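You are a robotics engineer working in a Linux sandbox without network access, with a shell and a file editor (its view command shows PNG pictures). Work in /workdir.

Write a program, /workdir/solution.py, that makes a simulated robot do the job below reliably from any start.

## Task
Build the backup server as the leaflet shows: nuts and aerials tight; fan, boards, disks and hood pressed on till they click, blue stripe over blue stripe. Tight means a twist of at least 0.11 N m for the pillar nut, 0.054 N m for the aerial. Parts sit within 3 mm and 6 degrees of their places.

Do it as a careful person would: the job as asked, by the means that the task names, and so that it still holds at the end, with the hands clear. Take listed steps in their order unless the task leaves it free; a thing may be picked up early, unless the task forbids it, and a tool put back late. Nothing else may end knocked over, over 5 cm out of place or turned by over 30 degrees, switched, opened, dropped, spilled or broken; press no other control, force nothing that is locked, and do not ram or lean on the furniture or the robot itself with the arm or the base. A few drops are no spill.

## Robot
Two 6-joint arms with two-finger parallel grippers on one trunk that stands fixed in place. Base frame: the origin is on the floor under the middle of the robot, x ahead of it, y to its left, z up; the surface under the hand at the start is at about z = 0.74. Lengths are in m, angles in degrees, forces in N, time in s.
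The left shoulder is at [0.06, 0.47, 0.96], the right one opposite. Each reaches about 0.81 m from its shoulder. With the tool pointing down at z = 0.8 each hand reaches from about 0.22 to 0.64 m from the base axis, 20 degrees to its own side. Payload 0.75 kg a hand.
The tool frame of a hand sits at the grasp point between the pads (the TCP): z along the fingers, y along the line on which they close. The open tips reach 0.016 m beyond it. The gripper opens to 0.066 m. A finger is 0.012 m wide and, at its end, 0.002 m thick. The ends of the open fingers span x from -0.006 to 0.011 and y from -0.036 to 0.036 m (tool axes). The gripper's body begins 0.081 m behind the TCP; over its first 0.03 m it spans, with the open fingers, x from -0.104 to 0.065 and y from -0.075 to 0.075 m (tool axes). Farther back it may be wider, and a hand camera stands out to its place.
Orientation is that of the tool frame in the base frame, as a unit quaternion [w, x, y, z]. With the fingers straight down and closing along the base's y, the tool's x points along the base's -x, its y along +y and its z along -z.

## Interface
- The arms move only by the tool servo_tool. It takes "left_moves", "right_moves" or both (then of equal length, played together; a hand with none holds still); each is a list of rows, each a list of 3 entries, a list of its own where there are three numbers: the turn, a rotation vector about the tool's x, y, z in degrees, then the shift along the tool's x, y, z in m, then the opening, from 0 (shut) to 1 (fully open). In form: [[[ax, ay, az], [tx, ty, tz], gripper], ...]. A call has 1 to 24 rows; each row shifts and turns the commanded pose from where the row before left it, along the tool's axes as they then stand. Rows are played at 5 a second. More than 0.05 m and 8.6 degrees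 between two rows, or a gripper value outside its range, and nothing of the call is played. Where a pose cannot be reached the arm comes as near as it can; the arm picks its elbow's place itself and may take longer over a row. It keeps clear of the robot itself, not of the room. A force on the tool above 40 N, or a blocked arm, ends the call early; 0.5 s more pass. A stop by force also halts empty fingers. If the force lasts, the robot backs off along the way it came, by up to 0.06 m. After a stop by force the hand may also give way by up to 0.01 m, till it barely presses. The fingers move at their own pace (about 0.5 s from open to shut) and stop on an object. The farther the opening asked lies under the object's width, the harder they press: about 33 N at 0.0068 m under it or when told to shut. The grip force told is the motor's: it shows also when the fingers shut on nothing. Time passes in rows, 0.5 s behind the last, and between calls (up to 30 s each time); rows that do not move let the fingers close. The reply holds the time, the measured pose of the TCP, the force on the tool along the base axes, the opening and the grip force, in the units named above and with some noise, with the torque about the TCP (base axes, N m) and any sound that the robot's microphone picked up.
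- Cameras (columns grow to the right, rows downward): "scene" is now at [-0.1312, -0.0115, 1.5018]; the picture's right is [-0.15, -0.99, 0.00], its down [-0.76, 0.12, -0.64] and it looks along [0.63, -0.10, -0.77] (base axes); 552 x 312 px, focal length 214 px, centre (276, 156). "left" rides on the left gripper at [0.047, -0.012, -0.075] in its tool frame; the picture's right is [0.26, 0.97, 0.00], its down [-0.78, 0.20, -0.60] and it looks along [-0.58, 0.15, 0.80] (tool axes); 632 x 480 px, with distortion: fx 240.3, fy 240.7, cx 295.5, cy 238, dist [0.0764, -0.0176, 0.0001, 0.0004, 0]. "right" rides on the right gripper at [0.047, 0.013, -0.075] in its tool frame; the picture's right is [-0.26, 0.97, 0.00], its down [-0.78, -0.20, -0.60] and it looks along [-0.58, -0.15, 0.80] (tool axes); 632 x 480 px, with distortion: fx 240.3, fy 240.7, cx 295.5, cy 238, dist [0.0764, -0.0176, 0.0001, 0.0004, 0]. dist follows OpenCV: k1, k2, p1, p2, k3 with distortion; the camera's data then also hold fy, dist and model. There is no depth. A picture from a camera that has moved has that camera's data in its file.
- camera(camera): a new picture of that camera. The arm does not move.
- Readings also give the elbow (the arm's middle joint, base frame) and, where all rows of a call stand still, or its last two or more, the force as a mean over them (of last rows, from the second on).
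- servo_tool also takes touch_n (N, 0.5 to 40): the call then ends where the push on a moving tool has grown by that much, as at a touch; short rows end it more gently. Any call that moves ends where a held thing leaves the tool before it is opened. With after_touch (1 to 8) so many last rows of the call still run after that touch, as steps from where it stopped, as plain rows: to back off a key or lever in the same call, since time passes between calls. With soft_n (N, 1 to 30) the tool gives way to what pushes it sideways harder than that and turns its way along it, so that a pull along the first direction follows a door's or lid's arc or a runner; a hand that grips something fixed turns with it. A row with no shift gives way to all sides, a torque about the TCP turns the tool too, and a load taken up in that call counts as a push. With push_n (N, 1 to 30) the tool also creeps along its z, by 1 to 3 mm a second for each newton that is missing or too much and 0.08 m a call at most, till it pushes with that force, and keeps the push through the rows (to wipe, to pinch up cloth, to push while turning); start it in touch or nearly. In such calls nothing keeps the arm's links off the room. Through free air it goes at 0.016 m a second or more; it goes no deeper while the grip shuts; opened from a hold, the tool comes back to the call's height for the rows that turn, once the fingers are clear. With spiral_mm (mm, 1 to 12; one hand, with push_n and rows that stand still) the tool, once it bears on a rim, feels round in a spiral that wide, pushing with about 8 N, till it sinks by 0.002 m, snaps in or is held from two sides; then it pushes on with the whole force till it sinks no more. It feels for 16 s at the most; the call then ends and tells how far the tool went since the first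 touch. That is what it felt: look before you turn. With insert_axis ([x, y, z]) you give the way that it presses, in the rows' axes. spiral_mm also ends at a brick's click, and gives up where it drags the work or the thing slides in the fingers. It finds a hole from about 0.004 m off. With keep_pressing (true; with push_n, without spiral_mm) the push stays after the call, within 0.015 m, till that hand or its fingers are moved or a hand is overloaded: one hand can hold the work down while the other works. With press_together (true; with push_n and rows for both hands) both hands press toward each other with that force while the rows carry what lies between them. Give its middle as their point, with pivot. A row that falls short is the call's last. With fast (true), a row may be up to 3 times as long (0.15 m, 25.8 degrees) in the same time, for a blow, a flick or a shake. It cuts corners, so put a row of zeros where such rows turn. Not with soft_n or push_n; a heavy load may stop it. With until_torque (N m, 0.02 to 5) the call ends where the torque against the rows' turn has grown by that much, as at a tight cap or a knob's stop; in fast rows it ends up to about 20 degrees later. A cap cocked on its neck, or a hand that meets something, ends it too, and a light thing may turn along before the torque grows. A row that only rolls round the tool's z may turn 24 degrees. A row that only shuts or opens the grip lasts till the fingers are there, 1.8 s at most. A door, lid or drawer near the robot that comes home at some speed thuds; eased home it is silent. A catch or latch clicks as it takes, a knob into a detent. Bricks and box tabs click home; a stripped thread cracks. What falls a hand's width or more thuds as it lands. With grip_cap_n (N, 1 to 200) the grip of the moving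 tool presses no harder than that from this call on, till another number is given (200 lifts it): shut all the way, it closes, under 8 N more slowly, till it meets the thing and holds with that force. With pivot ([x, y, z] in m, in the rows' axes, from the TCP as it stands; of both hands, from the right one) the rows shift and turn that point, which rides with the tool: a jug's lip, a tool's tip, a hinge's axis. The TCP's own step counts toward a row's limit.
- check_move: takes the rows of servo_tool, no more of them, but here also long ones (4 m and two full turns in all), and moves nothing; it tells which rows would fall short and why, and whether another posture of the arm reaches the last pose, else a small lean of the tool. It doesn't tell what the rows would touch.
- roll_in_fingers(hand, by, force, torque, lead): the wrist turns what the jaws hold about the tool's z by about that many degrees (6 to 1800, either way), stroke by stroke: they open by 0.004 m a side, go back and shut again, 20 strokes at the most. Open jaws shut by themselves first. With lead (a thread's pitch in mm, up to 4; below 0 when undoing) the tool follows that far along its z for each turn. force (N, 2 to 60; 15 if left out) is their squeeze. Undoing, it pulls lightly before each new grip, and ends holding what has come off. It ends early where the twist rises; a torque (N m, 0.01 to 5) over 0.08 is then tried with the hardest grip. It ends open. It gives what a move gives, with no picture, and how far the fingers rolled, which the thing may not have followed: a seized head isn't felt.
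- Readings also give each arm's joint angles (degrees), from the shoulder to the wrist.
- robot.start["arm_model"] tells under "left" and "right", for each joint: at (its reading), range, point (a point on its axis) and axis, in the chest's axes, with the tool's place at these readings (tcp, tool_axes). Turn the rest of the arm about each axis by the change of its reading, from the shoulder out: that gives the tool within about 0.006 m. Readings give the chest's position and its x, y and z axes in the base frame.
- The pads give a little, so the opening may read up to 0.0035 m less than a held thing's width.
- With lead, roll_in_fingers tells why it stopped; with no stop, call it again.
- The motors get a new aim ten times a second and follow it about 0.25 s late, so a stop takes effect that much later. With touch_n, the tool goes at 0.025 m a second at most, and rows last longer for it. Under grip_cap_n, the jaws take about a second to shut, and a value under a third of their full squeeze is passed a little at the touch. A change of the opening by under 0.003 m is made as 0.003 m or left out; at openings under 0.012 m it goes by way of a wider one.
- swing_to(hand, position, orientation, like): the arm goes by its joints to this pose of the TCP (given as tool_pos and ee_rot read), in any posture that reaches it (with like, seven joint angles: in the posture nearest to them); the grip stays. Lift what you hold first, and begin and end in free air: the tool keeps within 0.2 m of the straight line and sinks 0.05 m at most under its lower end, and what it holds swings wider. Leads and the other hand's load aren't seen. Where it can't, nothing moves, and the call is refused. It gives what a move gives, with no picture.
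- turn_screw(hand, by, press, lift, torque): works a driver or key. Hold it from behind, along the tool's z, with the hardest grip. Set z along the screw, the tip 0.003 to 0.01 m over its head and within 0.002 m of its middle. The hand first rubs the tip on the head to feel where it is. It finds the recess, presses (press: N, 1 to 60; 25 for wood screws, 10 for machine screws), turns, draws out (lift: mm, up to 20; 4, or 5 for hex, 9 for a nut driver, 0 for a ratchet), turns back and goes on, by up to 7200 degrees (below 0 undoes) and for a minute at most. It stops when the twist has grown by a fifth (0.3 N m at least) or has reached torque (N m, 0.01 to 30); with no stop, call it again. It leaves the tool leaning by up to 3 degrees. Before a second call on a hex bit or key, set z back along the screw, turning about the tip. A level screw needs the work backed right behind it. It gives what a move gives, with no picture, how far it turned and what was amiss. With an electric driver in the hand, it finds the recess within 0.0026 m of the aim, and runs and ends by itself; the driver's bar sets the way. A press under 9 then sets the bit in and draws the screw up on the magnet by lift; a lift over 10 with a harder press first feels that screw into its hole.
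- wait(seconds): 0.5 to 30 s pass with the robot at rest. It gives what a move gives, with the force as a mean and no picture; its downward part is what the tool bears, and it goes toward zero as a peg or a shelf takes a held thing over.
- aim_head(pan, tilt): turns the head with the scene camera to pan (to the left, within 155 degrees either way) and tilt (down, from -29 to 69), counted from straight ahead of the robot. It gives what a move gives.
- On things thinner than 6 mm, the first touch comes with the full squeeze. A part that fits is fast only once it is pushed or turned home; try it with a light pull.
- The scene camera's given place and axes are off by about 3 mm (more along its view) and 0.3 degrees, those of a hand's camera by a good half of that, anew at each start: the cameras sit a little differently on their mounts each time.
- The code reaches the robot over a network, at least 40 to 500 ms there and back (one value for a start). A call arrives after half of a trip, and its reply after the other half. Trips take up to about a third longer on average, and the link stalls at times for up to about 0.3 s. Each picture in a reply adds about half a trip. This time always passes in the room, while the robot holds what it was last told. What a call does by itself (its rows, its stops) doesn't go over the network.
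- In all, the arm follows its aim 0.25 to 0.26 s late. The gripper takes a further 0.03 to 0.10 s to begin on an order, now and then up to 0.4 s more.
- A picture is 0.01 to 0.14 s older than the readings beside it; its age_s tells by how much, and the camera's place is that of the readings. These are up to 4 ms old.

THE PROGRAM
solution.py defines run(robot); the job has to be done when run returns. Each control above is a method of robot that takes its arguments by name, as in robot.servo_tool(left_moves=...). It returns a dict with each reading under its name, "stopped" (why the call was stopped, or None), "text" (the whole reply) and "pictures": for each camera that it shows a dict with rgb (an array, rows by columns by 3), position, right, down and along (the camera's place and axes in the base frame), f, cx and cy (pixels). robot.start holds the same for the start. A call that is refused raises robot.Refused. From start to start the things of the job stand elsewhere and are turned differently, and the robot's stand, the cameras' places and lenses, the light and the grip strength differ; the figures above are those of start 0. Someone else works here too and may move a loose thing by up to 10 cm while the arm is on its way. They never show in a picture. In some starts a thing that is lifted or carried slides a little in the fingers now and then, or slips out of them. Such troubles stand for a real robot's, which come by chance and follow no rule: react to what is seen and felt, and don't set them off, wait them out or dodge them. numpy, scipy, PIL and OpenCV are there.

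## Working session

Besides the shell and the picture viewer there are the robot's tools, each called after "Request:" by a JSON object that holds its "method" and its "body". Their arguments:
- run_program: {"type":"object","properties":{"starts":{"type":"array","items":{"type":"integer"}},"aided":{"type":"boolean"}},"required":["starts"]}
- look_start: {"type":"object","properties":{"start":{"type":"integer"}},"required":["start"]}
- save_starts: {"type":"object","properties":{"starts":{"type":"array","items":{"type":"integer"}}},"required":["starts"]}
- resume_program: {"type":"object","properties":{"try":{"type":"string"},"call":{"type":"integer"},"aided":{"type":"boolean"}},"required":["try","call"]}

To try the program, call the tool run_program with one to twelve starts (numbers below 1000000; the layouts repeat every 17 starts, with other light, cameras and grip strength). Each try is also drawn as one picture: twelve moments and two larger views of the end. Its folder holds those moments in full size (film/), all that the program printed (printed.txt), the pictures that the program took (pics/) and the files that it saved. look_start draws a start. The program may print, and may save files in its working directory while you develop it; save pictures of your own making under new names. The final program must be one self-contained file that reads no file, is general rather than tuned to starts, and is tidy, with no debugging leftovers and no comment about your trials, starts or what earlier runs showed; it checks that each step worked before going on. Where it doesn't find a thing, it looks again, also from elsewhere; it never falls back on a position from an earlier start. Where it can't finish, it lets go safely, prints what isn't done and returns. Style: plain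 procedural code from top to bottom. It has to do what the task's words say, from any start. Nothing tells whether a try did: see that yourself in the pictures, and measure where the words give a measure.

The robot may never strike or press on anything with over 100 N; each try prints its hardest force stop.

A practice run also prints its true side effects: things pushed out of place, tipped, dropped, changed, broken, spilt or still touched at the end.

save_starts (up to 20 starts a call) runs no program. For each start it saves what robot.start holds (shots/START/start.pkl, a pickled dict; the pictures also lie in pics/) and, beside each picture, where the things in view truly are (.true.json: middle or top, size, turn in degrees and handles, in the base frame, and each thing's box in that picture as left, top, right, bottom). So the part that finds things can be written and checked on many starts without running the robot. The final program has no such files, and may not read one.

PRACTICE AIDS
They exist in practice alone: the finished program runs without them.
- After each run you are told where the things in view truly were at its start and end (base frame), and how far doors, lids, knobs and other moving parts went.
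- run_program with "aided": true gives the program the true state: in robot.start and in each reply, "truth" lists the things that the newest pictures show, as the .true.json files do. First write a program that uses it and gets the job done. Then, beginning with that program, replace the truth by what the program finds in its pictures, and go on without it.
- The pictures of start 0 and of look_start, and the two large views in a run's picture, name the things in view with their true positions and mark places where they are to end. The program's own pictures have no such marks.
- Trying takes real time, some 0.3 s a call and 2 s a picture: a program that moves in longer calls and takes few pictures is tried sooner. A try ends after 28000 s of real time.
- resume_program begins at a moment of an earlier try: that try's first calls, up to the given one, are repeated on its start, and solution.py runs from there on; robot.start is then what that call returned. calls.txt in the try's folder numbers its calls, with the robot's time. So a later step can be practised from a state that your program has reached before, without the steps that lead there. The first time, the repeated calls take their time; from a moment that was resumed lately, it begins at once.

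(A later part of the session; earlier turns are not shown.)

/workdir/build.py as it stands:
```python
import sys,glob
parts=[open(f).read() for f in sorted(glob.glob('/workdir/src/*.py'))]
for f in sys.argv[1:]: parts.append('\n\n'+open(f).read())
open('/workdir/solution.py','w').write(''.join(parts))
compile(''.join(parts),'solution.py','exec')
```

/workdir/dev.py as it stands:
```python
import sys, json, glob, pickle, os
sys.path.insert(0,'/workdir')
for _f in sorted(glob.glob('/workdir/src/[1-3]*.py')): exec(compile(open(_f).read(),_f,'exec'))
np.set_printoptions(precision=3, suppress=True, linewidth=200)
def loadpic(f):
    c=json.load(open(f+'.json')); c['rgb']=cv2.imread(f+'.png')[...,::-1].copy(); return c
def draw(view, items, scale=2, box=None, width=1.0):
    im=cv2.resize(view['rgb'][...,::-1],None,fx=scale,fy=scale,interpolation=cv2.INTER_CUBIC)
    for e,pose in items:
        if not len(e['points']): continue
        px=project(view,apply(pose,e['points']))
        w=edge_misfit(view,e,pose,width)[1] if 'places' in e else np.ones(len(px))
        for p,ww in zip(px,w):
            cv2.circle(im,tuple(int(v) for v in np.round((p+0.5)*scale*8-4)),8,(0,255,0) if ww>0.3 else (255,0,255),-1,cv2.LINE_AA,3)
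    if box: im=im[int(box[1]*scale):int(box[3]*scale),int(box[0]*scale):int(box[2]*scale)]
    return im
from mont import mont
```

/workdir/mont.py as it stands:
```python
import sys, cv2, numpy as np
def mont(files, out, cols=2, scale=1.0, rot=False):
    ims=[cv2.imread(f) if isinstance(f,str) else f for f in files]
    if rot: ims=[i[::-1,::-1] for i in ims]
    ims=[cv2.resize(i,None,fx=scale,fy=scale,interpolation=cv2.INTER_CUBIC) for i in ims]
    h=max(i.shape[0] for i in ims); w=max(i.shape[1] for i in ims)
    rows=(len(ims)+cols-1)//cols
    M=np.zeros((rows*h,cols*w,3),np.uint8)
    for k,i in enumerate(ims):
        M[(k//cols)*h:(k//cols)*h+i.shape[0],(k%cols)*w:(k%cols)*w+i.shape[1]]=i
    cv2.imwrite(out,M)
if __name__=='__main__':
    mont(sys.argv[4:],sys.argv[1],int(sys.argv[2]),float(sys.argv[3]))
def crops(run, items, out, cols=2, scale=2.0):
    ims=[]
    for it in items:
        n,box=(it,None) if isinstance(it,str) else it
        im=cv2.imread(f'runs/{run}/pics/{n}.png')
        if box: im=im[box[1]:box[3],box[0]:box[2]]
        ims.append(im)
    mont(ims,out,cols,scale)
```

```bash
cd /workdir && cat src/50_grips.py src/55_case.py src/60_handling.py
```

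```text
# ---------------------------------------------------------------- ways to hold the parts

LEANS = (0, -8, 8, -16, 16, -24, 24, -32, 32, -40, 40)


def pinch(point, axis, width, depth, leans=LEANS, cost=0.0, play=5, fits=32, tip=TIP):
    """Grips at a point of a part (mm) that close along an axis and lean about it, the tips `depth` beyond the point.

    With a lean of up to `fits` degrees, a grip also serves to fit the part.
    """
    grips = []
    for lean in leans:
        for side in SIDES:
            along = turn(axis, lean * DEG) @ (X if axis is Z else -Z)
            pads = frame(np.array([np.cross(side * axis, along), side * axis, along]).T, np.array(point) * MM)
            reach = depth - 4 * abs(np.sin(lean * DEG)) * (fits > 0)
            grips.append(dict(pads=pads, pose=pads @ frame(p=reach * MM * Z - tip), width=width * MM, lean=lean,
                              opening=min(width + 2 * play, 66) * MM, cost=cost, fits=abs(lean) <= fits and axis is not Z))
    return grips


GRIPS = {
    "processor": [grip for axis in (X, Y) for grip in pinch((0, 0, 2.5), axis, 38, 2.2, LEANS[:7])],
    "heat sink": pinch((0, 0, 14), X, 46.2, 8) + pinch((0, 0, 18), X, 46.2, 4, cost=0.3, play=3),
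    "fan": [grip for axis in (X, Y) for grip in pinch((0, 0, 7), axis, 46, 4.5)],
    "nut": (pinch((0, 0, 29), Y, 14.8, 5.5, (0,), fits=0, tip=TIP * Z)
            + pinch((0, 0, 28), Y, 14.8, 4, (-38, -44, -52, -67, -82, -97, -112, -127), fits=0)
            + pinch((0, 0, 28), Y, 14.8, 3, (-33, -44, -82, -120, -131), cost=0.3, play=11, fits=0)
            + pinch((0, 0, 28), Y, 14.8, 3, (-60, -82, -104), cost=0.3, play=2.5, fits=0)
            + pinch((0, 0, 14), Y, 9, 3, (-67, -82, -97), cost=0.3, play=4, fits=0)
            + pinch((0, 0, 12), Y, 9, 1, (-37, -52, -112, -127), cost=0.6, play=8, fits=0)
            + pinch((0, 0, 17), Z, 33.6, 2.5, (0,), cost=0.5, play=4, fits=0)
            + pinch((0, 0, 17), Z, 33.6, 0.5, (-45, -25, 25, 45), cost=0.8, fits=0)),
    "wireless card": pinch((0, 0, 25), Y, 4, 9, play=4),
    "memory": pinch((0, 0, 24), X, 4, 9, play=3.5),
    "disk": pinch((0, 0, 60), X, 10, 10, play=4),
    "hood": [grip for x in (0, -20, 20) for grip in pinch((x, 0, 96), Y, 14, 8, LEANS + (-48, 48), abs(x) / 50, fits=48)],
    "aerial": pinch((0, 0, 68), Y, 9.3, 8, (0,), fits=0, tip=TIP * Z) + pinch((0, 0, 55), Y, 10, 2.5, (-20, -35, -48, -68, -92, -115), fits=0),
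    "case": (pinch((45, 0, 21.5), X, 15.8, 7, play=4) + pinch((13, 0, 16.5), X, 9.56, 3, cost=0.3)
             + pinch((77, 0, 21.5), X, 15.8, 7, cost=0.5, play=3.5) + pinch((-79, 0, 16.5), X, 9.56, 3, cost=0.9, play=3.5)
             + [grip for y in (-68.6, 68.6) for grip in pinch((0, y, 17.5), Y, 2, 4, cost=0.9, play=4)]
             + pinch((0, 0, 104.7), Y, 14, 8)),
}
WEIGHTS = {"hood": 2.0}
# How far over its seat a part has to be held before it goes down (mm).
HEADROOM = {"hood": 50, "disk": 22}


def spins(count):
    return spin(Z, np.arange(count) * 2 * np.pi / count)


def stances(name):
    """The poses that a part may be taken to have when it is gripped, and what each costs.

    A rod looks the same when it is spun, and a lying one swings into line between the closing pads.
    """
    pose = pose_of(name)
    if kind_of(name) not in RODS or holder_of(name):
        return pose[None], np.zeros(1)
    if abs(pose[2, 2]) > 0.9:
        return pose @ spins(24), np.zeros(24)
    pose = pose @ spin(Z, np.arctan2(pose[2, 1], pose[2, 0]) + np.pi)
    head = shift(*apply(pose, 0.65 * shape_of(name)["high"] * Z))
    roll, skew = np.array([(roll, skew) for roll in (0, -11, 11, -22, 22) for skew in (0, -12, 12, -24, 24, -36, 36)]).T
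    return head @ spin(Z, skew * DEG) @ inverse(head) @ pose @ spin(Z, roll * DEG), np.abs(roll) / 40 + np.abs(skew) / 40


def picking_costs(name):
    """The stances of a part where it is now, and the cost of each grip on each."""
    poses, extra = stances(name)
    if holder_of(name):
        return poses, np.array([[[0 if held_by(hand) == name and ARMS[hand]["grip"] is grip else np.inf
                                  for grip in GRIPS[kind_of(name)]] for hand in HANDS]])
    costs = grip_costs(name, poses) + extra[:, None, None]
    for i, grip in enumerate(GRIPS[kind_of(name)] if kind_of(name) in RODS else ()):
        fingers = np.einsum("sij,bj->sbi", inverse(pose_of(name)) @ poses @ grip["pose"], hand_points(grip["opening"]))
        costs[shape_gaps(shape_of(name), fingers[..., :3], 1).min(1) < 2 * MM, :, i] = np.inf
    return poses, costs


def hand_points(width):
    return hand_balls(width) * (1, 1, 1, 0) + (0, 0, 0, 1)


def seat_of(name):
    """Where a part belongs; where what takes it is not in place yet, where it will belong."""
    base, seat = SEATS[name]
    return (pose_of(base) if base == "case" or in_place(base) else seat_of(base)) @ seat


def seat_turns(name):
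    """The turns about its own axis with which a part fits its seat."""
    return spins({"heat sink": 2, "fan": 4, "nut": 24, "aerial": 24}.get(kind_of(name), 1))


def ease(hand, tools):
    """What it costs a hand to work at these poses: more when it leans or is near a limit, and endless beyond."""
    room = joint_room(readings_for(hand, tools))
    return np.where(room > 0, 0.9 * (1 - tools[..., 2, 2] ** 2) + 0.4 * np.maximum(1 - room / (12 * DEG), 0) ** 2, np.inf)


def grip_costs(name, poses, wanted=True, headroom=10):
    """The cost of each grip of each hand on a part at each of these poses; endless where it is not to be had."""
    grips = GRIPS[kind_of(name)]
    tools = poses[:, None] @ np.array([grip["pose"] for grip in grips])
    costs = np.stack([np.maximum(ease(hand, tools), ease(hand, above(tools, headroom * MM))) for hand in HANDS], 1)
    costs += [grip["cost"] for grip in grips] + np.where(wanted, 0, np.inf)
    for i, grip in enumerate(grips):
        balls = hand_balls(grip["opening"])
        live = np.flatnonzero(np.isfinite(costs[:, :, i]).any(1))
        lowest = (tools[live, i, 2, :3] @ balls[:, :3].T - balls[:, 3]).min(1, initial=1) + tools[live, i, 2, 3]
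        costs[live[lowest < TABLE_Z - 1.5 * MM], :, i] = np.inf
        live = live[lowest >= TABLE_Z - 1.5 * MM]
        gaps = clearance(tools[live, i], balls, [name], table=False, enough=4 * MM)
        costs[live, :, i] += np.where(gaps > -1 * MM, 0.5 * (1 - gaps / (4 * MM)) ** 2, np.inf)[:, None]
    return costs


def fitting_costs(name):
    kind = kind_of(name)
    return grip_costs(name, seat_of(name) @ seat_turns(name), [grip["fits"] for grip in GRIPS[kind]], HEADROOM.get(kind, 10))


# ---------------------------------------------------------------- planning a part's way to its seat

def room_map(but, overhang=0.0):
    """For each cell of the table, how far it is from the edges and from all things but these."""
    taken = np.any([covered(name, 0) for name in THINGS if name in NODES and not any(rides_on(name, b) for b in but)], axis=0)
    return np.minimum(SESSION["bare"] + overhang * (SESSION["bare"] > 0),
                      cv2.distanceTransform((~taken).astype(np.uint8), cv2.DIST_L2, 5) * CELL - CELL / 2)


def footprint_room(name, poses, room):
    """The least value of a map of the table under a thing, at each of these poses."""
    shape = shape_of(name)
    steps = [np.linspace(low, high, 2 + int((high - low) / 0.022)) for low, high in zip(shape["low"], shape["high"])]
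    steps[2] = steps[2][:1] if poses[..., 2, 2].min() > 0.99 else steps[2]
    least = np.full(poses.shape[:-2], np.inf)
    for point in np.stack(np.meshgrid(*steps), -1).reshape(-1, 3):
        cell = np.clip(np.round((poses[..., :2, :3] @ point + poses[..., :2, 3] - CELLS[0, 0]) / CELL), 0, np.array(room.shape) - 1)
        least = np.minimum(least, room[cell[..., 0].astype(int), cell[..., 1].astype(int)])
    return least


def resting_places(name, room):
    """Free places for a part, as poses by spot and by turn, and what each costs."""
    rests = [np.eye(4)] + ([LYING["nut"]] if kind_of(name) == "nut" else [])
    spots = CELLS[::4, ::4][room[::4, ::4] > 0.012]
    spots = spots[np.argsort(-np.minimum(footprint_room(name, frame(p=np.c_[spots, 0 * spots[:, 0]])[:, None] @ spins(8), room).max(1), 0.05)
                             + 0.1 * np.abs(spots[:, 1]))]
    chosen = []
    for spot in spots:
        if all(norm(spot - taken) > 0.02 + 0.1 * abs(spot[1]) for taken in chosen) and len(chosen) < 70:
            chosen.append(spot)
    poses = np.array([shift(*spot, TABLE_Z) @ spins(24) @ rest for spot in chosen for rest in rests])
    gaps = footprint_room(name, poses, room)
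    return poses, np.where(gaps > 0.008, 1 + 0.5 * np.maximum(1 - gaps / 0.03, 0) ** 2, np.inf)


def next_hop(name, fitting, room=None):
    """The first hop of the best way to the seat: the part's stance, the hand, the grip and where to leave it.

    That last is None where this grip serves to fit the part. With `room` given, the part is left within it in any case.
    """
    grips, fitting = GRIPS[kind_of(name)], fitting.min(0)
    starts, now = picking_costs(name)
    direct = togo = fitting + (0 if room is None else np.inf)
    if (now + togo).min() > 1.3 and kind_of(name) not in EDGE_ON:
        poses, tolls = resting_places(name, room_map([name]) if room is None else room)
        spins_freely = (kind_of(name) in RODS) & (poses[:, :, 2, 2] > 0.9)
        wanted = np.isfinite(tolls).reshape(-1, 1, 1) & ([grip["cost"] == 0 or grip["fits"] for grip in grips] | np.isfinite(now).any((0, 1)))
        costs = grip_costs(name, poses.reshape(-1, 4, 4), wanted).reshape(*tolls.shape, *fitting.shape)
        togo = fitting
        for _ in range(4):
            onward = np.minimum((costs + togo).min((2, 3)), np.inf if room is None else 9)
            onward = np.where(spins_freely, onward.min(1, keepdims=True), onward)
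            via = (costs + (onward + tolls)[..., None, None]).reshape(-1, *fitting.shape)
            togo = np.minimum(fitting, via.min(0))
        togo = np.minimum(direct, via.min(0))
    if not np.isfinite((now + togo).min()):
        raise Trouble("no grip leads the " + name + " to its seat")
    stance, hand, grip = np.unravel_index((now + togo).argmin(), now.shape)
    target = None if togo[hand, grip] == direct[hand, grip] else poses.reshape(-1, 4, 4)[via[:, hand, grip].argmin()]
    return starts[stance], HANDS[hand], grips[grip], target


# ---------------------------------------------------------------- planning where the case is worked on

# What it costs to change the grip on a part by setting it down, and to slide the case once more.
HOP_TOLLS = {"aerial": 2.5, "hood": 30, "wireless card": 30, "memory": 30, "disk": 30}
SLIDE_TOLL = 0.8


def in_case(name):
    """A part's seat in the case's frame."""
    return np.eye(4) if name == "case" else in_case(SEATS[name][0]) @ SEATS[name][1]


def work_costs(poses, names):
    """For each pose of the case, how hard it is to fit these parts there, going by the arms' reach.

    The aerials count for little as long as the hood is off, as the closed case is easy to slide.
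    """
    total = np.zeros(len(poses))
    for name in names:
        kind = kind_of(name)
        grips, best = GRIPS[kind], np.full(len(poses), SLIDE_TOLL if kind == "aerial" and not in_place("hood") else 30.0)
        now = picking_costs(name)[1].min(0)
        toll = HOP_TOLLS.get(kind, 1.2)
        now = np.minimum(now, np.minimum(toll + now.min(1, keepdims=True), toll + 1.3))
        for i in range(0, len(grips), 2):
            for seat in in_case(name) @ seat_turns(name)[:1 if kind in RODS else None] if grips[i]["fits"] else ():
                wrist = apply(above(seat, HEADROOM.get(kind, 10) * MM) @ grips[i]["pose"], -HAND_LENGTH * Z)
                for h, hand in enumerate(HANDS):
                    spare = 0.588 - norm(poses[:, :3, :3] @ wrist + poses[:, :3, 3] - SHOULDERS[hand])
                    cost = now[h, i:i + 2].min() + 2 * np.sin(grips[i]["lean"] * DEG) ** 2 + 0.5 * np.maximum(1 - spare / 0.025, 0) ** 2
                    best = np.minimum(best, np.where(spare > 0, cost, np.inf))
        total += best
    return total


def movable_parts():
    """The small parts that lie loose on the table and are not hard to pick up."""
    return [name for name in SEATS if name not in LARGE and NODES[name]["parent"] is None and picking_costs(name)[1].min() < 1.5]


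def plan_case_path(names, stay_toll=-SLIDE_TOLL):
    """The poses through which to slide the case to the best place for fitting these parts."""
    start, first, loose = pose_of("case"), (36, 28, 0), movable_parts()
    grid = np.stack(np.meshgrid(start[0, 3] + np.arange(-36, 17) * 0.008, start[1, 3] + np.arange(-28, 29) * 0.008,
                                heading(start) + np.arange(72) * 5 * DEG, indexing="ij"), -1)
    poses = frame(turn(Z, grid[..., 2]), np.concatenate([grid[..., :2], np.full_like(grid[..., 2:], TABLE_Z)], -1))
    gaps = footprint_room("case", poses, room_map(["case"] + loose + list(HANDS), 0.012))
    tolls = np.where(gaps >= np.clip(gaps[first], 0.001, 0.006), 0.03 + 0.2 * np.maximum(1 - gaps / 0.016, 0) ** 2, np.inf)
    tolls[[0, -1]] = tolls[:, [0, -1]] = np.inf
    in_way, free = np.zeros(tolls.shape), np.isfinite(tolls)
    for name in loose:
        in_way[free] += footprint_room("case", poses[free], np.where(covered(name, 0.016), 0.0, 1.0)) == 0
    tolls += 0.02 * in_way
    spent, before = np.full(tolls.shape, np.inf), None
    spent[first] = 0
    moves = [(axis, way) for axis in range(3) for way in SIDES]
    while not np.array_equal(spent, before):
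        before = spent
        for axis, way in moves:
            spent = np.minimum(spent, np.roll(spent, way, axis) + tolls * (1.5 if axis == 2 else 1))
    open_nodes = np.argwhere(np.isfinite(spent))
    index = tuple(open_nodes.T)
    scores = spent[index] + 0.7 * in_way[index] + 10 * np.minimum(tolls[index], 0.25) + work_costs(poses[index], names)
    scores += np.where(spent[index] == 0, stay_toll, max(stay_toll, 0) * (spent[index] < 0.1))
    path = [open_nodes[scores.argmin()]]
    while spent[tuple(path[0])] > 0:
        around = [(path[0] + way * np.eye(3, dtype=int)[axis]) % spent.shape for axis, way in moves]
        path.insert(0, min(around, key=lambda node: spent[tuple(node)]))
    path = grid[tuple(np.array(path).T)]
    path[:, 2] = np.unwrap(path[:, 2])
    for _ in range(6):
        path[1:-1] = (path[:-2] + 2 * path[1:-1] + path[2:]) / 4
    return np.array([flat(*node) for node in path])


def room_beside(path):
    """For each cell of the table, how far it is from the way of the case."""
    swept = np.any([covered("case", 0, pose) for pose in path], axis=0)
    return cv2.distanceTransform((~swept).astype(np.uint8), cv2.DIST_L2, 5) * CELL


def fitting_costs_at(case, name):
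    """The costs of fitting a part once the case stands at this pose."""
    here, NODES["case"]["pose"] = NODES["case"]["pose"], case
    costs = fitting_costs(name)
    NODES["case"]["pose"] = here
    return costs


def case_grip_costs(path):
    """The cost of each grip of each hand on the case along this path; endless where a fitted part is in the way."""
    grips, closed = GRIPS["case"], in_place("hood")
    free = [(grip["pads"][2, 3] > 0.1) == closed
            and clearance(pose_of("case") @ grip["pose"], hand_balls(grip["opening"]), table=False) > -1.5 * MM for grip in grips]
    costs = grip_costs("case", path, free) + [np.sin(grip["lean"] * DEG) ** 2 for grip in grips]
    return costs + np.array([[np.inf if held_by(hand) else 0] for hand in HANDS])


# ---------------------------------------------------------------- taking and leaving

# The case trails the hand that draws it, so the hand goes ahead by up to this twist.
SLIDE_LEAD = np.r_[np.full(3, 8 * MM), np.full(3, 5 * DEG)]


def reach_for(hand, pose):
    joints = readings_for(hand, pose)
    if joint_room(joints) < -4 * DEG:
        raise Trouble("a place is beyond the " + hand + " hand's reach")
    return joints


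def holding(hand, pose):
    """The joint readings at which the held part has this pose."""
    return reach_for(hand, pose @ inverse(NODES[held_by(hand)]["pose"]))


def close_on(hand, name, grip):
    """Shuts the fingers, and breaks off if what they meet is not as wide as this grip should be."""
    set_width(hand, 0)
    if not max(0.2 * grip["width"], grip["width"] - 4.5 * MM) < ARMS[hand]["width"] < grip["width"] + 2.5 * MM:
        set_width(hand, max(grip["opening"], ARMS[hand]["width"] + 6 * MM))
        grip["cost"] += 0.3
        if kind_of(name) in RODS and in_place(name):
            del NODES[name]
        lose(name)


def pick(hand, name, stance, grip):
    """Closes the hand on a thing."""
    offset = inverse(pose_of(name)) @ stance
    tool = offset @ grip["pose"]
    park(other(hand))
    set_width(hand, grip["opening"])
    travel(hand, raised(hand, reach_for(hand, pose_of(name) @ tool), 0.05))
    loosen(root_of(name), creep(0.5, 0.3))
    look_round(look(hand, name), root_of(name))
    move(hand, [raised(hand, reach_for(hand, pose_of(name) @ tool), 0.02)], 8 * MM)
    look(hand, name)
    goal = reach_for(hand, pose_of(name) @ tool)
    move(hand, [goal], 6 * MM)
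    settle(hand, goal, 0.9 * MM if kind_of(name) in RODS else 1.3 * MM)
    close_on(hand, name, grip)
    reframe(name, offset)
    attach(name, hand)
    loosen(name, spread_about(grip["pads"], (0.7, 1.5, 0.7), 2.0))
    insist(hand, name, inverse(grip["pose"]), spread_about(grip["pads"], (30, 0.15, 30), (0.5, 60, 0.5)))
    ARMS[hand].update(grip=grip, load=WEIGHTS.get(name, 0.0))
    SESSION["taken"].add(name)
    SESSION["dim"].discard(name)


def on_table(name, shifts):
    """Takes in that a thing stands flat on the table."""
    pose = pose_of(name)
    insist(None, name, flat(pose[0, 3], pose[1, 3], heading(pose)), spread((300, 300, shifts), (0.1, 0.1, 300)))


def let_go(hand, parent):
    """Opens the hand and leaves the part with this parent."""
    relax(hand)
    attach(held_by(hand), parent)
    ARMS[hand]["load"] = 0.0
    set_width(hand, ARMS[hand]["grip"]["opening"])


def put(hand, target):
    """Sets the held part down on the table."""
    name = held_by(hand)
    travel(hand, raised(hand, holding(hand, target), 0.03))
    look_round(look(hand))
    goal = holding(hand, above(target, 4 * MM))
    move(hand, [goal], 6 * MM)
    settle(hand, goal, 1.5 * MM)
    glide(hand, holding(hand, above(target, -2 * MM)), 6)
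    let_go(hand, None)
    loosen(name, spread(1.5, 3))
    if target[2, 2] > 0.99:
        on_table(name, 0.3)
    rise(hand, 0.04)
    look(hand, name)


def release_case(hand):
    let_go(hand, None)
    loosen("case", spread(1.0, 1.5))
    on_table("case", 0.2)
    rise(hand, 0.05)
    look(hand, "case")


def slide_case(path):
    """Draws the case along these poses, as far as one hold allows. Gives the rest of the path."""
    gain = np.arange(len(path))[:, None, None] - 6 * np.maximum.accumulate(case_grip_costs(path), 0)
    if not np.isfinite(gain[1:].max()):
        raise Trouble("the case is out of reach")
    last, h, g = np.unravel_index(gain[1:].argmax(), gain[1:].shape)
    hand, grip, ahead = HANDS[h], GRIPS["case"][g], np.zeros(6)
    pick(hand, "case", pose_of("case"), grip)
    for step in list(range(4, last, 4)) + [last + 1] * 2:
        glide(hand, readings_for(hand, above(path[step], -1 * MM) @ from_twist(ahead) @ grip["pose"]), 7)
        loosen("case", spread_about(grip["pads"], 1.5, 2.5))
        look(hand, "case")
        on_table("case", 2.0)
        lag = to_twist(inverse(pose_of("case")) @ path[step]) * (1, 1, 0, 0, 0, 1)
        ahead = np.clip(ahead + 0.6 * lag, -SLIDE_LEAD, SLIDE_LEAD)
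        if (np.abs(lag) > 2 * SLIDE_LEAD).any():
            grip["cost"] += 0.3
            release_case(hand)
            return None
    release_case(hand)
    return path[last + 1:]
```

```bash
cd /workdir && cat src/65_ways.py src/70_fitting.py src/80_job.py
```

```text
# ---------------------------------------------------------------- bringing things to where they are needed

def hop(name, fitting, room=None):
    """Takes a part and, unless that grip serves to fit it, sets it down where a better one is to be had."""
    stance, hand, grip, target = next_hop(name, fitting, room)
    if held_by(hand) != name:
        pick(hand, name, stance, grip)
        rise(hand, 0.03)
        look(hand)
    if target is not None:
        put(hand, target)


def set_down(name):
    hop(name, fitting_costs(name), room_map([name]))


def askew(hand):
    """True if the held part has slid so far between the pads that it needs a new grip."""
    name, grip = held_by(hand), ARMS[hand]["grip"]
    off = to_twist(inverse(grip["pads"]) @ grip["pose"] @ NODES[name]["pose"] @ grip["pads"])
    shifts, turns = (2.5 * MM, 4 * DEG) if kind_of(name) in RODS else (6 * MM, 10 * DEG)
    return name != "hood" and kind_of(name) not in EDGE_ON and (abs(off[0]) > shifts or abs(off[4]) > turns)


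def fetch(name):
    """Takes a part in a grip that serves to fit it. Gives the hand."""
    for hand in HANDS:
        if held_by(hand) not in (None, name):
            set_down(held_by(hand))
    for _ in range(7):
        hop(name, fitting_costs(name))
        hand = holder_of(name)
        if hand and askew(hand):
            set_down(name)
        elif hand:
            return hand
    raise Trouble("the " + name + " does not come to hand")


def clear_way(path):
    """Moves the parts that lie in the way of the case."""
    beside, now = room_beside(path), room_beside(path[:1])
    held = [name for name in map(held_by, HANDS) if name and name != "hood" and kind_of(name) not in EDGE_ON]
    for name in held + sorted(movable_parts(), key=lambda name: kind_of(name) in RODS):
        gap, start = (footprint_room(name, pose_of(name), room) for room in (beside, now))
        if name in held or gap < min(0.012, start - 0.002):
            hop(name, fitting_costs_at(path[-1], name), np.minimum(beside - 0.008, room_map([name])))


def bring_case(names, stay_toll=-SLIDE_TOLL):
    """Slides the case to where these parts can be fitted."""
    for _ in range(5):
        path = plan_case_path(names, stay_toll)
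        if len(path) > 1:
            clear_way(path)
        while path is not None and len(path) > 1:
            path = slide_case(path)
        if path is not None:
            return
        stay_toll = -SLIDE_TOLL
    raise Trouble("the case does not slide")


# ---------------------------------------------------------------- fitting a held part

# How far over its seat a part first meets what guides it (mm), the parts that click home, and the twists that are tight.
ENTRIES = {"processor": 3, "heat sink": 11, "nut": 7, "fan": 3.6, "wireless card": 7.1, "memory": 7.1, "disk": 17.1,
           "hood": 12.6, "aerial": 6.8}
CLICKING = ("fan", "wireless card", "memory", "disk", "hood")
TIGHT = {"nut": 0.11, "aerial": 0.054}
STROKE = 155 * DEG


def choose_seat(hand, name):
    """Of the turns with which the held part fits its seat, the easiest for this hand, in the frame of what takes it."""
    base, seat = SEATS[name]
    seats = seat @ seat_turns(name)
    costs = grip_costs(name, pose_of(base) @ seats, [grip is ARMS[hand]["grip"] for grip in GRIPS[kind_of(name)]])
    costs = costs[:, HANDS.index(hand)].min(1)
    if kind_of(name) in RODS:
        costs += 0.3 * readings_for(hand, pose_of(base) @ seats @ ARMS[hand]["grip"]["pose"])[:, 5]
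    return seats[costs.argmin()]


def off_seat(name, seat):
    """The twist from a part's seat to the part."""
    return to_twist(inverse(seat) @ between(SEATS[name][0], name))


def over(hand, seat, height):
    """The joint readings at which the held part is this high over its seat."""
    return holding(hand, pose_of(SEATS[held_by(hand)][0]) @ seat @ shift(z=height))


def line_up(hand, seat, height):
    """Holds the part this high over its seat, going by pictures that show both."""
    base = SEATS[held_by(hand)][0]
    travel(hand, raised(hand, over(hand, seat, height), 0.03))
    loosen(root_of(base), creep(0.5, 0.3))
    look(hand, base)
    move(hand, [over(hand, seat, height + 3 * MM)], 6 * MM)
    look(hand, base)
    settle(hand, over(hand, seat, height), 1.0 * MM)


def side_view(hand):
    """The joint readings at which the other hand's camera best sees the held part from the side, or None."""
    name, watcher = held_by(hand), other(hand)
    points = apply(pose_of(name), balls_of(name)[:, :3])
    points = points[points[:, 2] < points[:, 2].min() + 0.035]
    eyes = np.array([frame(p=points.mean(0)) @ bearing @ spin(Y, dip * DEG) @ shift(z=-distance) @ twirl @ spin(X, -20 * DEG)
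                     for bearing in spins(18) for dip in (118, 130) for distance in (0.2, 0.25, 0.3) for twirl in spins(8)])
    tools = eyes @ inverse(MOUNTS[watcher])
    joints, balls = readings_for(watcher, tools), hand_balls(FULL_WIDTH)
    holder = apply(pose_of(hand), hand_balls(ARMS[hand]["width"])[:, :3])
    aside = (tools[:, 1, 3] - pose_of(hand)[1, 3]) * np.sign(SHOULDERS[watcher][1])
    best, most = None, 0
    for i in np.flatnonzero((joint_room(joints) > 6 * DEG) & (aside > 0.05) & (tools[:, 2, 2] < -0.25)):
        gap = norm(apply(tools[i], balls[::3, None, :3]) - holder[::3]).min()
        if gap > 0.06 and clearance(tools[i], balls, [watcher]) > 0.02:
            eye = inverse(eyes[i])
            seen = apply(eye, points)
            bodies = [(shape, eye @ pose) for shape, pose in bodies_before(watcher, name)]
            clear = (cast(seen / seen[:, 2:], bodies, eye[:3, 2])[0] > seen[:, 2]).mean()
            worth = clear * (0.4 + abs(eyes[i, :3, 2] @ pose_of(hand)[:3, 1])) * (2 - tools[i, 2, 2]) / norm(seen.mean(0))
            best, most = (joints[i], worth) if worth > most else (best, most)
    return best


def watch(hand):
    """Learns from the other hand's camera how the held part stands to its seat."""
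    name, watcher, joints = held_by(hand), other(hand), side_view(hand)
    if joints is not None:
        set_width(watcher, FULL_WIDTH)
        travel(watcher, joints)
        loosen("case", creep(1, 0.5))
        view = look(watcher, SEATS[name][0])
        notice(view, name, slip(hand, 3, 6))
        park(watcher)


def push_down(hand, seat, height, force, rows=3):
    """Brings the held part to this height over its seat, pushing straight down with this force. Gives where it got to."""
    name = held_by(hand)
    lever = pose_of(name)[:3, 3] - pose_of(hand)[:3, 3]
    glide(hand, over(hand, seat, height), rows, np.r_[-force * Z, np.cross(lever, -force * Z)])
    return off_seat(name, seat)


def follow_down(hand, seat):
    """Lets a part that has found its guide slide down it. True if it comes near its seat."""
    name = held_by(hand)
    for force in (3, 3, 3, 5, 8):
        height = off_seat(name, seat)[2]
        if height > 2.5 * MM:
            push_down(hand, seat, max(height - 5 * MM, 0), force)
    return off_seat(name, seat)[2] < 3.8 * MM or clicked()


def enter(hand, seat):
    """Touches the part down lightly, each time a little elsewhere, till it goes in. Gives the seat as it was felt."""
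    name = held_by(hand)
    kind, entry, correction = kind_of(name), ENTRIES[kind_of(name)] * MM, np.zeros(6)
    line_up(hand, seat, entry + 3 * MM)
    SESSION["heard"] = ""
    for attempt in range(12):
        if attempt % 4 == 2 and (kind in EDGE_ON + ("hood",) or attempt > 4):
            watch(hand)
        elif attempt % 4 == 2:
            loosen("case", creep(1, 0.5))
            look(hand, SEATS[name][0])
        aim = seat @ shift(*turn(Z, 2.4 * attempt) @ X * (0.2 * MM * attempt * (attempt % 4 != 2)))
        off = push_down(hand, aim @ from_twist(correction), entry - 3 * MM, 2, 5) + correction
        felt = aim @ shift(*off[:2])
        if kind in RODS and off[2] < entry + (0.2 * attempt - 1.3) * MM:
            return felt
        if kind not in RODS and off[2] < entry - 1.3 * MM and follow_down(hand, felt):
            return felt
        correction -= 0.4 * np.clip(off, -3 * MM, 3 * MM) * (1, 1, 0, 0, 0, 0)
        glide(hand, over(hand, seat, entry + 2 * MM), 4)
    raise Trouble("the " + name + " does not go in")


def clicked():
    return "snap" in SESSION["heard"] or "click" in SESSION["heard"]


def press_home(hand, seat, felt):
    """Pushes the held part home and lets it go."""
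    name = held_by(hand)
    base, clicks = SEATS[name][0], kind_of(name) in CLICKING
    for force in (9, 14, 19, 24, 29, 33) if clicks else (5,):
        if not clicked():
            height = push_down(hand, felt, 0, force)[2]
    if not clicked() and height > 2.5 * MM:
        raise Trouble("the " + name + " does not go down")
    let_go(hand, base)
    note(name, base, seat, spread(0.3, 0.3))
    rise(hand, 0.03)
    view = look(hand, base)
    if clicks and not clicked():
        raise Trouble("the " + name + " has not clicked")
    if not clicks and notice(view, name, spread(1.5, 2)) and norm(off_seat(name, seat) * LEVERS) > 4 * MM:
        attach(name, None)
        raise Trouble("the " + name + " is off its seat")
    note(name, base, seat, spread(0.3, 0.3))


def twist_on(hand):
    """The torque against a roll to the right, as the motors tell it."""
    return -ARMS[hand]["torque"] @ pose_of(hand)[:3, 2]


def steady_twist(hand):
    """The mean twist over some small further steps."""
    twists = []
    for _ in range(4):
        roll(hand, ARMS[hand]["aim"][5] + 3 * DEG)
        twists.append(twist_on(hand))
    return np.mean(twists)


def take_again(hand, name):
    """Opens the hand, turns it back and closes it on a rod that stands on its stud. Gives the wrist's own friction."""
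    grip = ARMS[hand]["grip"]
    roll(hand, -STROKE, grip["opening"])
    friction = -twist_on(hand)
    loosen(root_of(name), creep(1, 1))
    look(hand, SEATS[name][0])
    goals = readings_for(hand, pose_of(name) @ spins(72) @ grip["pose"] @ shift(-0.7 * MM))
    settle(hand, goals[np.abs(goals[:, 5] + STROKE).argmin()], 1.0 * MM)
    close_on(hand, name, grip)
    return friction


def screw_home(hand, seat):
    """Turns the held rod down its thread, stroke by stroke, till the pads slip on it with a twist that is tight."""
    name = held_by(hand)
    base, tight = SEATS[name][0], TIGHT[kind_of(name)]
    roll(hand, STROKE)
    relax(hand)
    note(name, base, seat @ shift(z=1.5 * MM), spread(0.1, 0.1))
    frictions, twists = [0.06], []
    for _ in range(14):
        frictions.append(take_again(hand, name))
        for end in (-0.35, 0.3, 0.92):
            roll(hand, end * STROKE)
            if twist_on(hand) - np.mean(frictions) > 0.5 * tight + 0.025:
                twists.append(steady_twist(hand) - np.mean(frictions))
            if sum(twist > tight + 0.01 for twist in twists) > 1 or sum(twist > 0.8 * tight + 0.01 for twist in twists) > 3:
                relax(hand)
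                set_width(hand, ARMS[hand]["grip"]["opening"])
                note(name, base, seat, spread(0.1, 0.1))
                rise(hand, 0.04)
                return
    raise Trouble("the " + name + " does not get tight")


def take_in_place(name):
    """Grips a part that is on its seat but not yet fast. Gives the hand."""
    poses = stances(name)[0]
    costs = grip_costs(name, poses, [grip["fits"] for grip in GRIPS[kind_of(name)]])
    if not np.isfinite(costs.min()):
        raise Trouble("the " + name + " is out of reach")
    stance, h, g = np.unravel_index(costs.argmin(), costs.shape)
    pick(HANDS[h], name, poses[stance], GRIPS[kind_of(name)][g])
    return HANDS[h]


def fit(name):
    if in_place(name):
        hand = take_in_place(name)
        seat = felt = between(SEATS[name][0], name)
    else:
        hand = fetch(name)
        seat = choose_seat(hand, name)
        felt = enter(hand, seat)
    if kind_of(name) in RODS:
        screw_home(hand, seat)
    else:
        press_home(hand, seat, felt)


# ---------------------------------------------------------------- the job

def step_back():
    """After a step has gone wrong: frees the hands of what is fixed and lifts them clear."""
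    for hand in HANDS:
        if held_by(hand) == "case":
            release_case(hand)
        if not held_by(hand) and ARMS[hand]["opening"] == 0:
            set_width(hand, ARMS[hand]["width"] + 0.01)
        if clearance(pose_of(hand), moving_balls(hand), [hand]) < 0.015:
            rise(hand, 0.04)


def build_in(name):
    """Fits one part, trying anew when something goes wrong. True if it is home."""
    names = list(SEATS)[list(SEATS).index(name):]
    setbacks = 0
    for attempt in range(10):
        try:
            if attempt:
                step_back()
            for lost in sorted(SESSION["astray"]):
                find(lost)
            if setbacks % 3 == 2:
                bring_case([name] + names, 3)
            elif not in_place(name) and (name == "processor" or work_costs(pose_of("case")[None], [name])[0] > 2.5):
                bring_case(names)
            fit(name)
            return True
        except (Trouble, SESSION["robot"].Refused) as trouble:
            print("Setback with the " + name + ":", trouble)
            setbacks += not SESSION["astray"]
    return False


def lower_and_open(hand):
    """Lets go of a part where it is, as low as it will go."""
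    for _ in range(30):
        if clearance(pose_of(hand), moving_balls(hand), [hand]) > 6 * MM:
            glide(hand, raised(hand, ARMS[hand]["joints"], -8 * MM), 2)
    let_go(hand, None)
    rise(hand, 0.05)


def withdraw():
    """Leaves the hands empty and clear of the work."""
    for hand in HANDS:
        for step in (step_back, lambda: held_by(hand) and set_down(held_by(hand)),
                     lambda: held_by(hand) and lower_and_open(hand), lambda: park(hand)):
            try:
                step()
            except (Trouble, SESSION["robot"].Refused) as trouble:
                print("Setback in withdrawing:", trouble)


def run(robot):
    wake_arms(robot)
    undone = list(SEATS)
    try:
        first_survey()
        for name in SEATS:
            if build_in(name):
                undone.remove(name)
            elif not in_place(name):
                break
    except (Trouble, robot.Refused) as trouble:
        print("Cannot begin:", trouble)
    withdraw()
    print("Not done: " + ", ".join(undone) if undone else "The server is built.")
```

```bash
cd /workdir && python3 build.py exp/dev.py exp/fitlog.py
```

```text
(no output)
```

Request:
{"method": "run_program", "body": {"starts": [0,1,2,3], "aided": true}}

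```text
start 0: the program ran to its end; ended at 2612 s after 1359 calls; force stops 3, the hardest at 44 N; side effects: none; picture: runs/042_start0/film.png
truly, at the start (base frame, m): server case middle [0.513, -0.009, 0.757], turned -96.0 degrees; processor middle [0.313, -0.097, 0.764], turned -91.0 degrees; heat sink middle [0.309, 0.056, 0.753], turned -94.0 degrees; pillar nut middle [0.382, -0.076, 0.747], turned 24.0 degrees; pillar nut middle [0.234, -0.302, 0.747], turned -164.0 degrees; cooling fan middle [0.331, -0.012, 0.746], turned -92.0 degrees; memory module middle [0.359, 0.196, 0.769], turned -85.0 degrees; memory module middle [0.363, 0.153, 0.769], turned -85.0 degrees; wireless card middle [0.298, 0.17, 0.77], turned -85.0 degrees; hard disk middle [0.476, 0.206, 0.789], turned -85.0 degrees; hard disk middle [0.479, 0.162, 0.789], turned -85.0 degrees; server hood middle [0.461, -0.218, 0.792], turned -2.0 degrees; aerial middle [0.312, -0.234, 0.796], turned -91.0 degrees; aerial middle [0.311, -0.279, 0.796], turned -91.0 degrees; slotted holder middle [0.41, 0.178, 0.754], turned -85.0 degrees; peg holder middle [0.312, -0.184, 0.751], turned -91.0 degrees
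truly, at the end (base frame, m): server case middle [0.327, 0.031, 0.757], turned 174.0 degrees; server hood middle [0.328, 0.031, 0.803], turned 175.0 degrees; aerial middle [0.354, -0.057, 0.746], turned -106.0 degrees; aerial middle [0.397, -0.028, 0.883], turned 109.0 degrees; brown pizza box left front ear middle [0.328, 0.531, 0.741], turned to -0.0 degrees (shut 90.0, open 0.0); webcam middle [0.375, 0.375, 0.749], turned -6.0 degrees; brown pizza box inner wall middle [0.435, 0.474, 0.741], turned to -0.0 degrees (shut 90.0, open 0.0); brown pizza box wall top middle [0.435, 0.502, 0.741], turned to -0.0 degrees (shut 90.0, open 0.0); brown pizza box front wall middle [0.435, 0.531, 0.741], turned to -0.0 degrees (shut 90.0, open 0.0); brown pizza box left side middle [0.328, 0.638, 0.741], turned to -0.0 degrees (shut 90.0, open 0.0); brown pizza box middle [0.435, 0.638, 0.741], turned 0.0 degrees; usb hub middle [0.505, 0.38, 0.748], turned 5.0 degrees; brown pizza box right front ear middle [0.542, 0.531, 0.741], turned to -0.0 degrees (shut 90.0, open 0.0); brown pizza box left back ear middle [0.328, 0.745, 0.741], turned to 0.0 degrees (shut 90.0, open 0.0); peg holder middle [0.313, -0.184, 0.751], turned -90.0 degrees; slotted holder middle [0.41, 0.181, 0.754], turned -86.0 degrees
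truly, parts that move: brown pizza box left front ear turns from 90 (shut) to 0 (open) degrees: -0 at the start, -0 to -0 on the way, -0 at the end; brown pizza box inner wall turns from 90 (shut) to 0 (open) degrees: -0 at the start, -0 to -0 on the way, -0 at the end; brown pizza box wall top turns from 90 (shut) to 0 (open) degrees: -0 at the start, -0 to -0 on the way, -0 at the end; brown pizza box front wall turns from 90 (shut) to 0 (open) degrees: -0 at the start, -0 to -0 on the way, -0 at the end; brown pizza box left side turns from 90 (shut) to 0 (open) degrees: -0 at the start, -0 to -0 on the way, -0 at the end; brown pizza box right front ear turns from 90 (shut) to 0 (open) degrees: -0 at the start, -0 to -0 on the way, -0 at the end; brown pizza box left back ear turns from 90 (shut) to 0 (open) degrees: 0 at the start, 0 to 0 on the way, 0 at the end
[221] Setback with the processor: the processor does not go in
[267] Setback with the processor: the processor does not go in
[331] Setback with the processor: the processor is off its seat
[512] Setback with the nut 2: the nut 2 is not where it was
[565] Setback with the nut 2: the nut 2 is not where it was
[714] Setback with the nut 2: the case is not where it was
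[949] Setback with the hood: the right hand met something
[962] Setback with the hood: the hood is not where it was
[988] Setback with the hood: the right hand met something
[1019] Setback with the hood: the right hand met something
[1086] Setback with the aerial 1: the aerial 1 is not where it was
[1209] Setback with the aerial 2: the aerial 2 is not where it was
[1260] Setback with the aerial 2: no grip leads the aerial 2 to its seat
[1275] Setback with the aerial 2: no grip leads the aerial 2 to its seat
[1291] Setback with the aerial 2: no grip leads the aerial 2 to its seat
[1291] Setback with the aerial 2: no grip leads the aerial 2 to its seat
[1291] Setback with the aerial 2: no grip leads the aerial 2 to its seat
[1307] Setback with the aerial 2: no grip leads the aerial 2 to its seat
[1324] Setback with the aerial 2: no grip leads the aerial 2 to its seat
[1343] Setback with the aerial 2: no grip leads the aerial 2 to its seat
[1358] Setback with the aerial 2: no grip leads the aerial 2 to its seat
[1359] Not done: aerial 2

start 1: the program ran to its end; ended at 1842 s after 1070 calls; force stops 0; side effects: none; picture: runs/042_start1/film.png
truly, at the start (base frame, m): server case middle [0.557, -0.016, 0.757], turned -83.0 degrees; processor middle [0.338, -0.078, 0.764], turned -98.0 degrees; heat sink middle [0.387, 0.008, 0.753], turned -95.0 degrees; pillar nut middle [0.323, -0.147, 0.761], turned 60.0 degrees; pillar nut middle [0.353, -0.249, 0.747], turned -175.0 degrees; cooling fan middle [0.372, 0.125, 0.746], turned -19.0 degrees; memory module middle [0.462, 0.257, 0.769], turned -95.0 degrees; memory module middle [0.458, 0.213, 0.769], turned -95.0 degrees; wireless card middle [0.397, 0.241, 0.77], turned -95.0 degrees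; hard disk middle [0.578, 0.247, 0.789], turned -95.0 degrees; hard disk middle [0.575, 0.203, 0.789], turned -95.0 degrees; server hood middle [0.524, -0.247, 0.792], turned 2.0 degrees; aerial middle [0.319, -0.214, 0.796], turned -98.0 degrees; aerial middle [0.312, -0.258, 0.796], turned -98.0 degrees; peg holder middle [0.326, -0.164, 0.751], turned -98.0 degrees; slotted holder middle [0.509, 0.231, 0.754], turned -95.0 degrees
truly, at the end (base frame, m): server case middle [0.443, 0.04, 0.757], turned -129.0 degrees; server hood middle [0.443, 0.04, 0.802], turned -129.0 degrees; aerial middle [0.319, -0.213, 0.796], turned -99.0 degrees; aerial middle [0.312, -0.258, 0.796], turned -98.0 degrees; brown pizza box left front ear middle [0.378, 0.531, 0.741], turned to -0.0 degrees (shut 90.0, open 0.0); webcam middle [0.425, 0.375, 0.749], turned -6.0 degrees; brown pizza box left side middle [0.378, 0.638, 0.741], turned to -0.0 degrees (shut 90.0, open 0.0); brown pizza box inner wall middle [0.485, 0.474, 0.741], turned to -0.0 degrees (shut 90.0, open 0.0); brown pizza box wall top middle [0.485, 0.502, 0.741], turned to -0.0 degrees (shut 90.0, open 0.0); brown pizza box front wall middle [0.485, 0.531, 0.741], turned to -0.0 degrees (shut 90.0, open 0.0); brown pizza box middle [0.485, 0.638, 0.741], turned 0.0 degrees; usb hub middle [0.555, 0.38, 0.748], turned 5.0 degrees; brown pizza box left back ear middle [0.378, 0.745, 0.741], turned to 0.0 degrees (shut 90.0, open 0.0); peg holder middle [0.326, -0.164, 0.751], turned -98.0 degrees; brown pizza box right front ear middle [0.592, 0.531, 0.741], turned to -0.0 degrees (shut 90.0, open 0.0); slotted holder middle [0.509, 0.231, 0.754], turned -95.0 degrees
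truly, parts that move: brown pizza box left front ear turns from 90 (shut) to 0 (open) degrees: -0 at the start, -0 to -0 on the way, -0 at the end; brown pizza box left side turns from 90 (shut) to 0 (open) degrees: -0 at the start, -0 to -0 on the way, -0 at the end; brown pizza box inner wall turns from 90 (shut) to 0 (open) degrees: -0 at the start, -0 to -0 on the way, -0 at the end; brown pizza box wall top turns from 90 (shut) to 0 (open) degrees: -0 at the start, -0 to -0 on the way, -0 at the end; brown pizza box front wall turns from 90 (shut) to 0 (open) degrees: -0 at the start, -0 to -0 on the way, -0 at the end; brown pizza box left back ear turns from 90 (shut) to 0 (open) degrees: 0 at the start, 0 to 0 on the way, 0 at the end; brown pizza box right front ear turns from 90 (shut) to 0 (open) degrees: -0 at the start, -0 to -0 on the way, -0 at the end
[736] Setback with the aerial 1: the case does not slide
[814] Setback with the aerial 1: the case does not slide
[891] Setback with the aerial 1: the case does not slide
[915] Setback with the aerial 1: the case is not where it was
[1006] Setback with the aerial 1: the case does not slide
[1069] Setback with the aerial 1: the case is out of reach
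[1069] Setback with the aerial 1: the case is out of reach
[1069] Setback with the aerial 1: the case is out of reach
[1069] Setback with the aerial 1: the case is out of reach
[1069] Setback with the aerial 1: the case is out of reach
[1070] Not done: aerial 1, aerial 2

start 2: the program ran to its end; ended at 2336 s after 1289 calls; force stops 0; side effects: none; picture: runs/042_start2/film.png
truly, at the start (base frame, m): server case middle [0.599, 0.05, 0.757], turned 0.0 degrees; processor middle [0.357, -0.026, 0.764], turned -88.0 degrees; heat sink middle [0.442, 0.122, 0.753], turned -6.0 degrees; pillar nut middle [0.567, 0.16, 0.747], turned 75.0 degrees; pillar nut middle [0.338, 0.152, 0.747], turned -118.0 degrees; cooling fan middle [0.365, 0.057, 0.746], turned 8.0 degrees; memory module middle [0.487, 0.291, 0.769], turned -84.0 degrees; memory module middle [0.492, 0.247, 0.769], turned -84.0 degrees; wireless card middle [0.427, 0.263, 0.77], turned -84.0 degrees; hard disk middle [0.604, 0.302, 0.789], turned -84.0 degrees; hard disk middle [0.608, 0.258, 0.789], turned -84.0 degrees; server hood middle [0.569, -0.158, 0.792], turned -23.0 degrees; aerial middle [0.361, -0.163, 0.796], turned -88.0 degrees; aerial middle [0.363, -0.208, 0.796], turned -88.0 degrees; peg holder middle [0.36, -0.113, 0.751], turned -88.0 degrees; slotted holder middle [0.539, 0.274, 0.754], turned -84.0 degrees
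truly, at the end (base frame, m): server case middle [0.524, 0.006, 0.757], turned 96.0 degrees; heat sink middle [0.527, -0.028, 0.775], turned 96.0 degrees; pillar nut middle [0.571, -0.022, 0.783], turned 121.0 degrees; pillar nut middle [0.484, -0.031, 0.783], turned 147.0 degrees; cooling fan middle [0.527, -0.028, 0.79], turned -174.0 degrees; memory module middle [0.523, 0.019, 0.767], turned 96.0 degrees; hard disk middle [0.516, 0.051, 0.794], turned 96.0 degrees; hard disk middle [0.517, 0.083, 0.787], turned 96.0 degrees; server hood middle [0.585, -0.186, 0.792], turned 0.0 degrees; aerial middle [0.361, -0.163, 0.796], turned -88.0 degrees; aerial middle [0.363, -0.208, 0.796], turned -88.0 degrees; brown pizza box left front ear middle [0.428, 0.581, 0.741], turned to -0.0 degrees (shut 90.0, open 0.0); webcam middle [0.475, 0.425, 0.749], turned -6.0 degrees; brown pizza box inner wall middle [0.535, 0.524, 0.741], turned to -0.0 degrees (shut 90.0, open 0.0); brown pizza box left side middle [0.428, 0.688, 0.741], turned to -0.0 degrees (shut 90.0, open 0.0); brown pizza box wall top middle [0.535, 0.552, 0.741], turned to -0.0 degrees (shut 90.0, open 0.0)
truly, parts that move: brown pizza box left front ear turns from 90 (shut) to 0 (open) degrees: -0 at the start, -0 to -0 on the way, -0 at the end; brown pizza box inner wall turns from 90 (shut) to 0 (open) degrees: -0 at the start, -0 to -0 on the way, -0 at the end; brown pizza box wall top turns from 90 (shut) to 0 (open) degrees: -0 at the start, -0 to -0 on the way, -0 at the end; brown pizza box left side turns from 90 (shut) to 0 (open) degrees: -0 at the start, -0 to -0 on the way, -0 at the end; brown pizza box front wall turns from 90 (shut) to 0 (open) degrees: -0 at the start, -0 to -0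 on the way, -0 at the end
[112] Setback with the processor: the case is not where it was
[538] Setback with the memory 1: the memory 1 does not go in
[581] Setback with the memory 1: the memory 1 does not go in
[582] Setback with the memory 1: the case is out of reach
[686] Setback with the disk 1: the disk 1 does not go down
[711] Setback with the disk 1: the disk 1 has not clicked
[722] Setback with the disk 1: the case is not where it was
[754] Setback with the disk 1: the case is not where it was
[789] Setback with the disk 1: the case is not where it was
[821] Setback with the disk 1: the case is not where it was
[854] Setback with the disk 1: the case is not where it was
[889] Setback with the disk 1: the case is not where it was
[924] Setback with the disk 1: the case is not where it was
[959] Setback with the disk 1: the case is not where it was
[961] Setback with the disk 2: the left hand met something
[965] Setback with the disk 2: the case is not where it was
[1105] Setback with the hood: the case is not where it was
[1167] Setback with the hood: the case is not where it was
[1180] Setback with the hood: there is no free way for the right hand
[1180] Setback with the hood: there is no free way for the right hand
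[1201] Setback with the hood: the case is not where it was
[1205] Setback with the hood: the case is not where it was
[1271] Setback with the hood: the case is out of reach
[1272] Setback with the hood: the case is out of reach
[1272] Setback with the hood: the case is out of reach
[1272] Setback with the hood: the case is out of reach
[1289] Not done: disk 1, hood, aerial 1, aerial 2

start 3: the program ran to its end; ended at 769 s after 368 calls; force stops 0; side effects: none; picture: runs/042_start3/film.png
truly, at the start (base frame, m): server case middle [0.547, 0.045, 0.757], turned -92.0 degrees; processor middle [0.318, -0.053, 0.764], turned -82.0 degrees; heat sink middle [0.342, 0.106, 0.753], turned -90.0 degrees; pillar nut middle [0.394, 0.161, 0.747], turned -158.0 degrees; pillar nut middle [0.382, -0.191, 0.747], turned 4.0 degrees; cooling fan middle [0.413, -0.054, 0.746], turned -97.0 degrees; memory module middle [0.431, 0.277, 0.769], turned -95.0 degrees; memory module middle [0.427, 0.233, 0.769], turned -95.0 degrees; wireless card middle [0.366, 0.261, 0.77], turned -95.0 degrees; hard disk middle [0.547, 0.266, 0.789], turned -95.0 degrees; hard disk middle [0.543, 0.223, 0.789], turned -95.0 degrees; server hood middle [0.544, -0.185, 0.792], turned -5.0 degrees; aerial middle [0.338, -0.189, 0.796], turned -82.0 degrees; aerial middle [0.344, -0.234, 0.796], turned -82.0 degrees; peg holder middle [0.331, -0.14, 0.751], turned -82.0 degrees; slotted holder middle [0.478, 0.251, 0.754], turned -95.0 degrees
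truly, at the end (base frame, m): server case middle [0.35, 0.092, 0.757], turned 90.0 degrees; processor middle [0.35, 0.059, 0.76], turned 90.0 degrees; heat sink middle [0.328, 0.399, 0.763], turned -3.0 degrees; pillar nut middle [0.382, -0.191, 0.747], turned 4.0 degrees; cooling fan middle [0.493, 0.361, 0.746], turned 90.0 degrees; memory module middle [0.431, 0.277, 0.769], turned -95.0 degrees; memory module middle [0.427, 0.233, 0.769], turned -95.0 degrees; wireless card middle [0.366, 0.261, 0.77], turned -95.0 degrees; hard disk middle [0.547, 0.266, 0.789], turned -95.0 degrees; hard disk middle [0.543, 0.223, 0.789], turned -95.0 degrees; server hood middle [0.544, -0.185, 0.792], turned -5.0 degrees; aerial middle [0.338, -0.189, 0.796], turned -82.0 degrees; aerial middle [0.344, -0.234, 0.796], turned -82.0 degrees; webcam middle [0.425, 0.425, 0.749], turned -6.0 degrees; brown pizza box left front ear middle [0.378, 0.581, 0.741], turned to -0.0 degrees (shut 90.0, open 0.0); brown pizza box inner wall middle [0.485, 0.524, 0.741], turned to -0.0 degrees (shut 90.0, open 0.0)
truly, parts that move: brown pizza box left front ear turns from 90 (shut) to 0 (open) degrees: -0 at the start, -0 to -0 on the way, -0 at the end; brown pizza box inner wall turns from 90 (shut) to 0 (open) degrees: -0 at the start, -0 to -0 on the way, -0 at the end
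[85] Setback with the processor: the case is not where it was
[106] Setback with the processor: the fan is not where it was
[248] Setback with the heat sink: the heat sink is not where it was
[276] Setback with the heat sink: the heat sink is not where it was
[310] Setback with the heat sink: the heat sink is nowhere to be seen
[326] Setback with the heat sink: no grip leads the heat sink to its seat
[326] Setback with the heat sink: no grip leads the heat sink to its seat
[348] Setback with the heat sink: no grip leads the heat sink to its seat
[348] Setback with the heat sink: no grip leads the heat sink to its seat
[348] Setback with the heat sink: no grip leads the heat sink to its seat
[366] Setback with the heat sink: no grip leads the heat sink to its seat
[366] Setback with the heat sink: no grip leads the heat sink to its seat
[368] Not done: heat sink, nut 1, nut 2, fan, wireless card, memory 1, memory 2, disk 1, disk 2, hood, aerial 1, aerial 2
```

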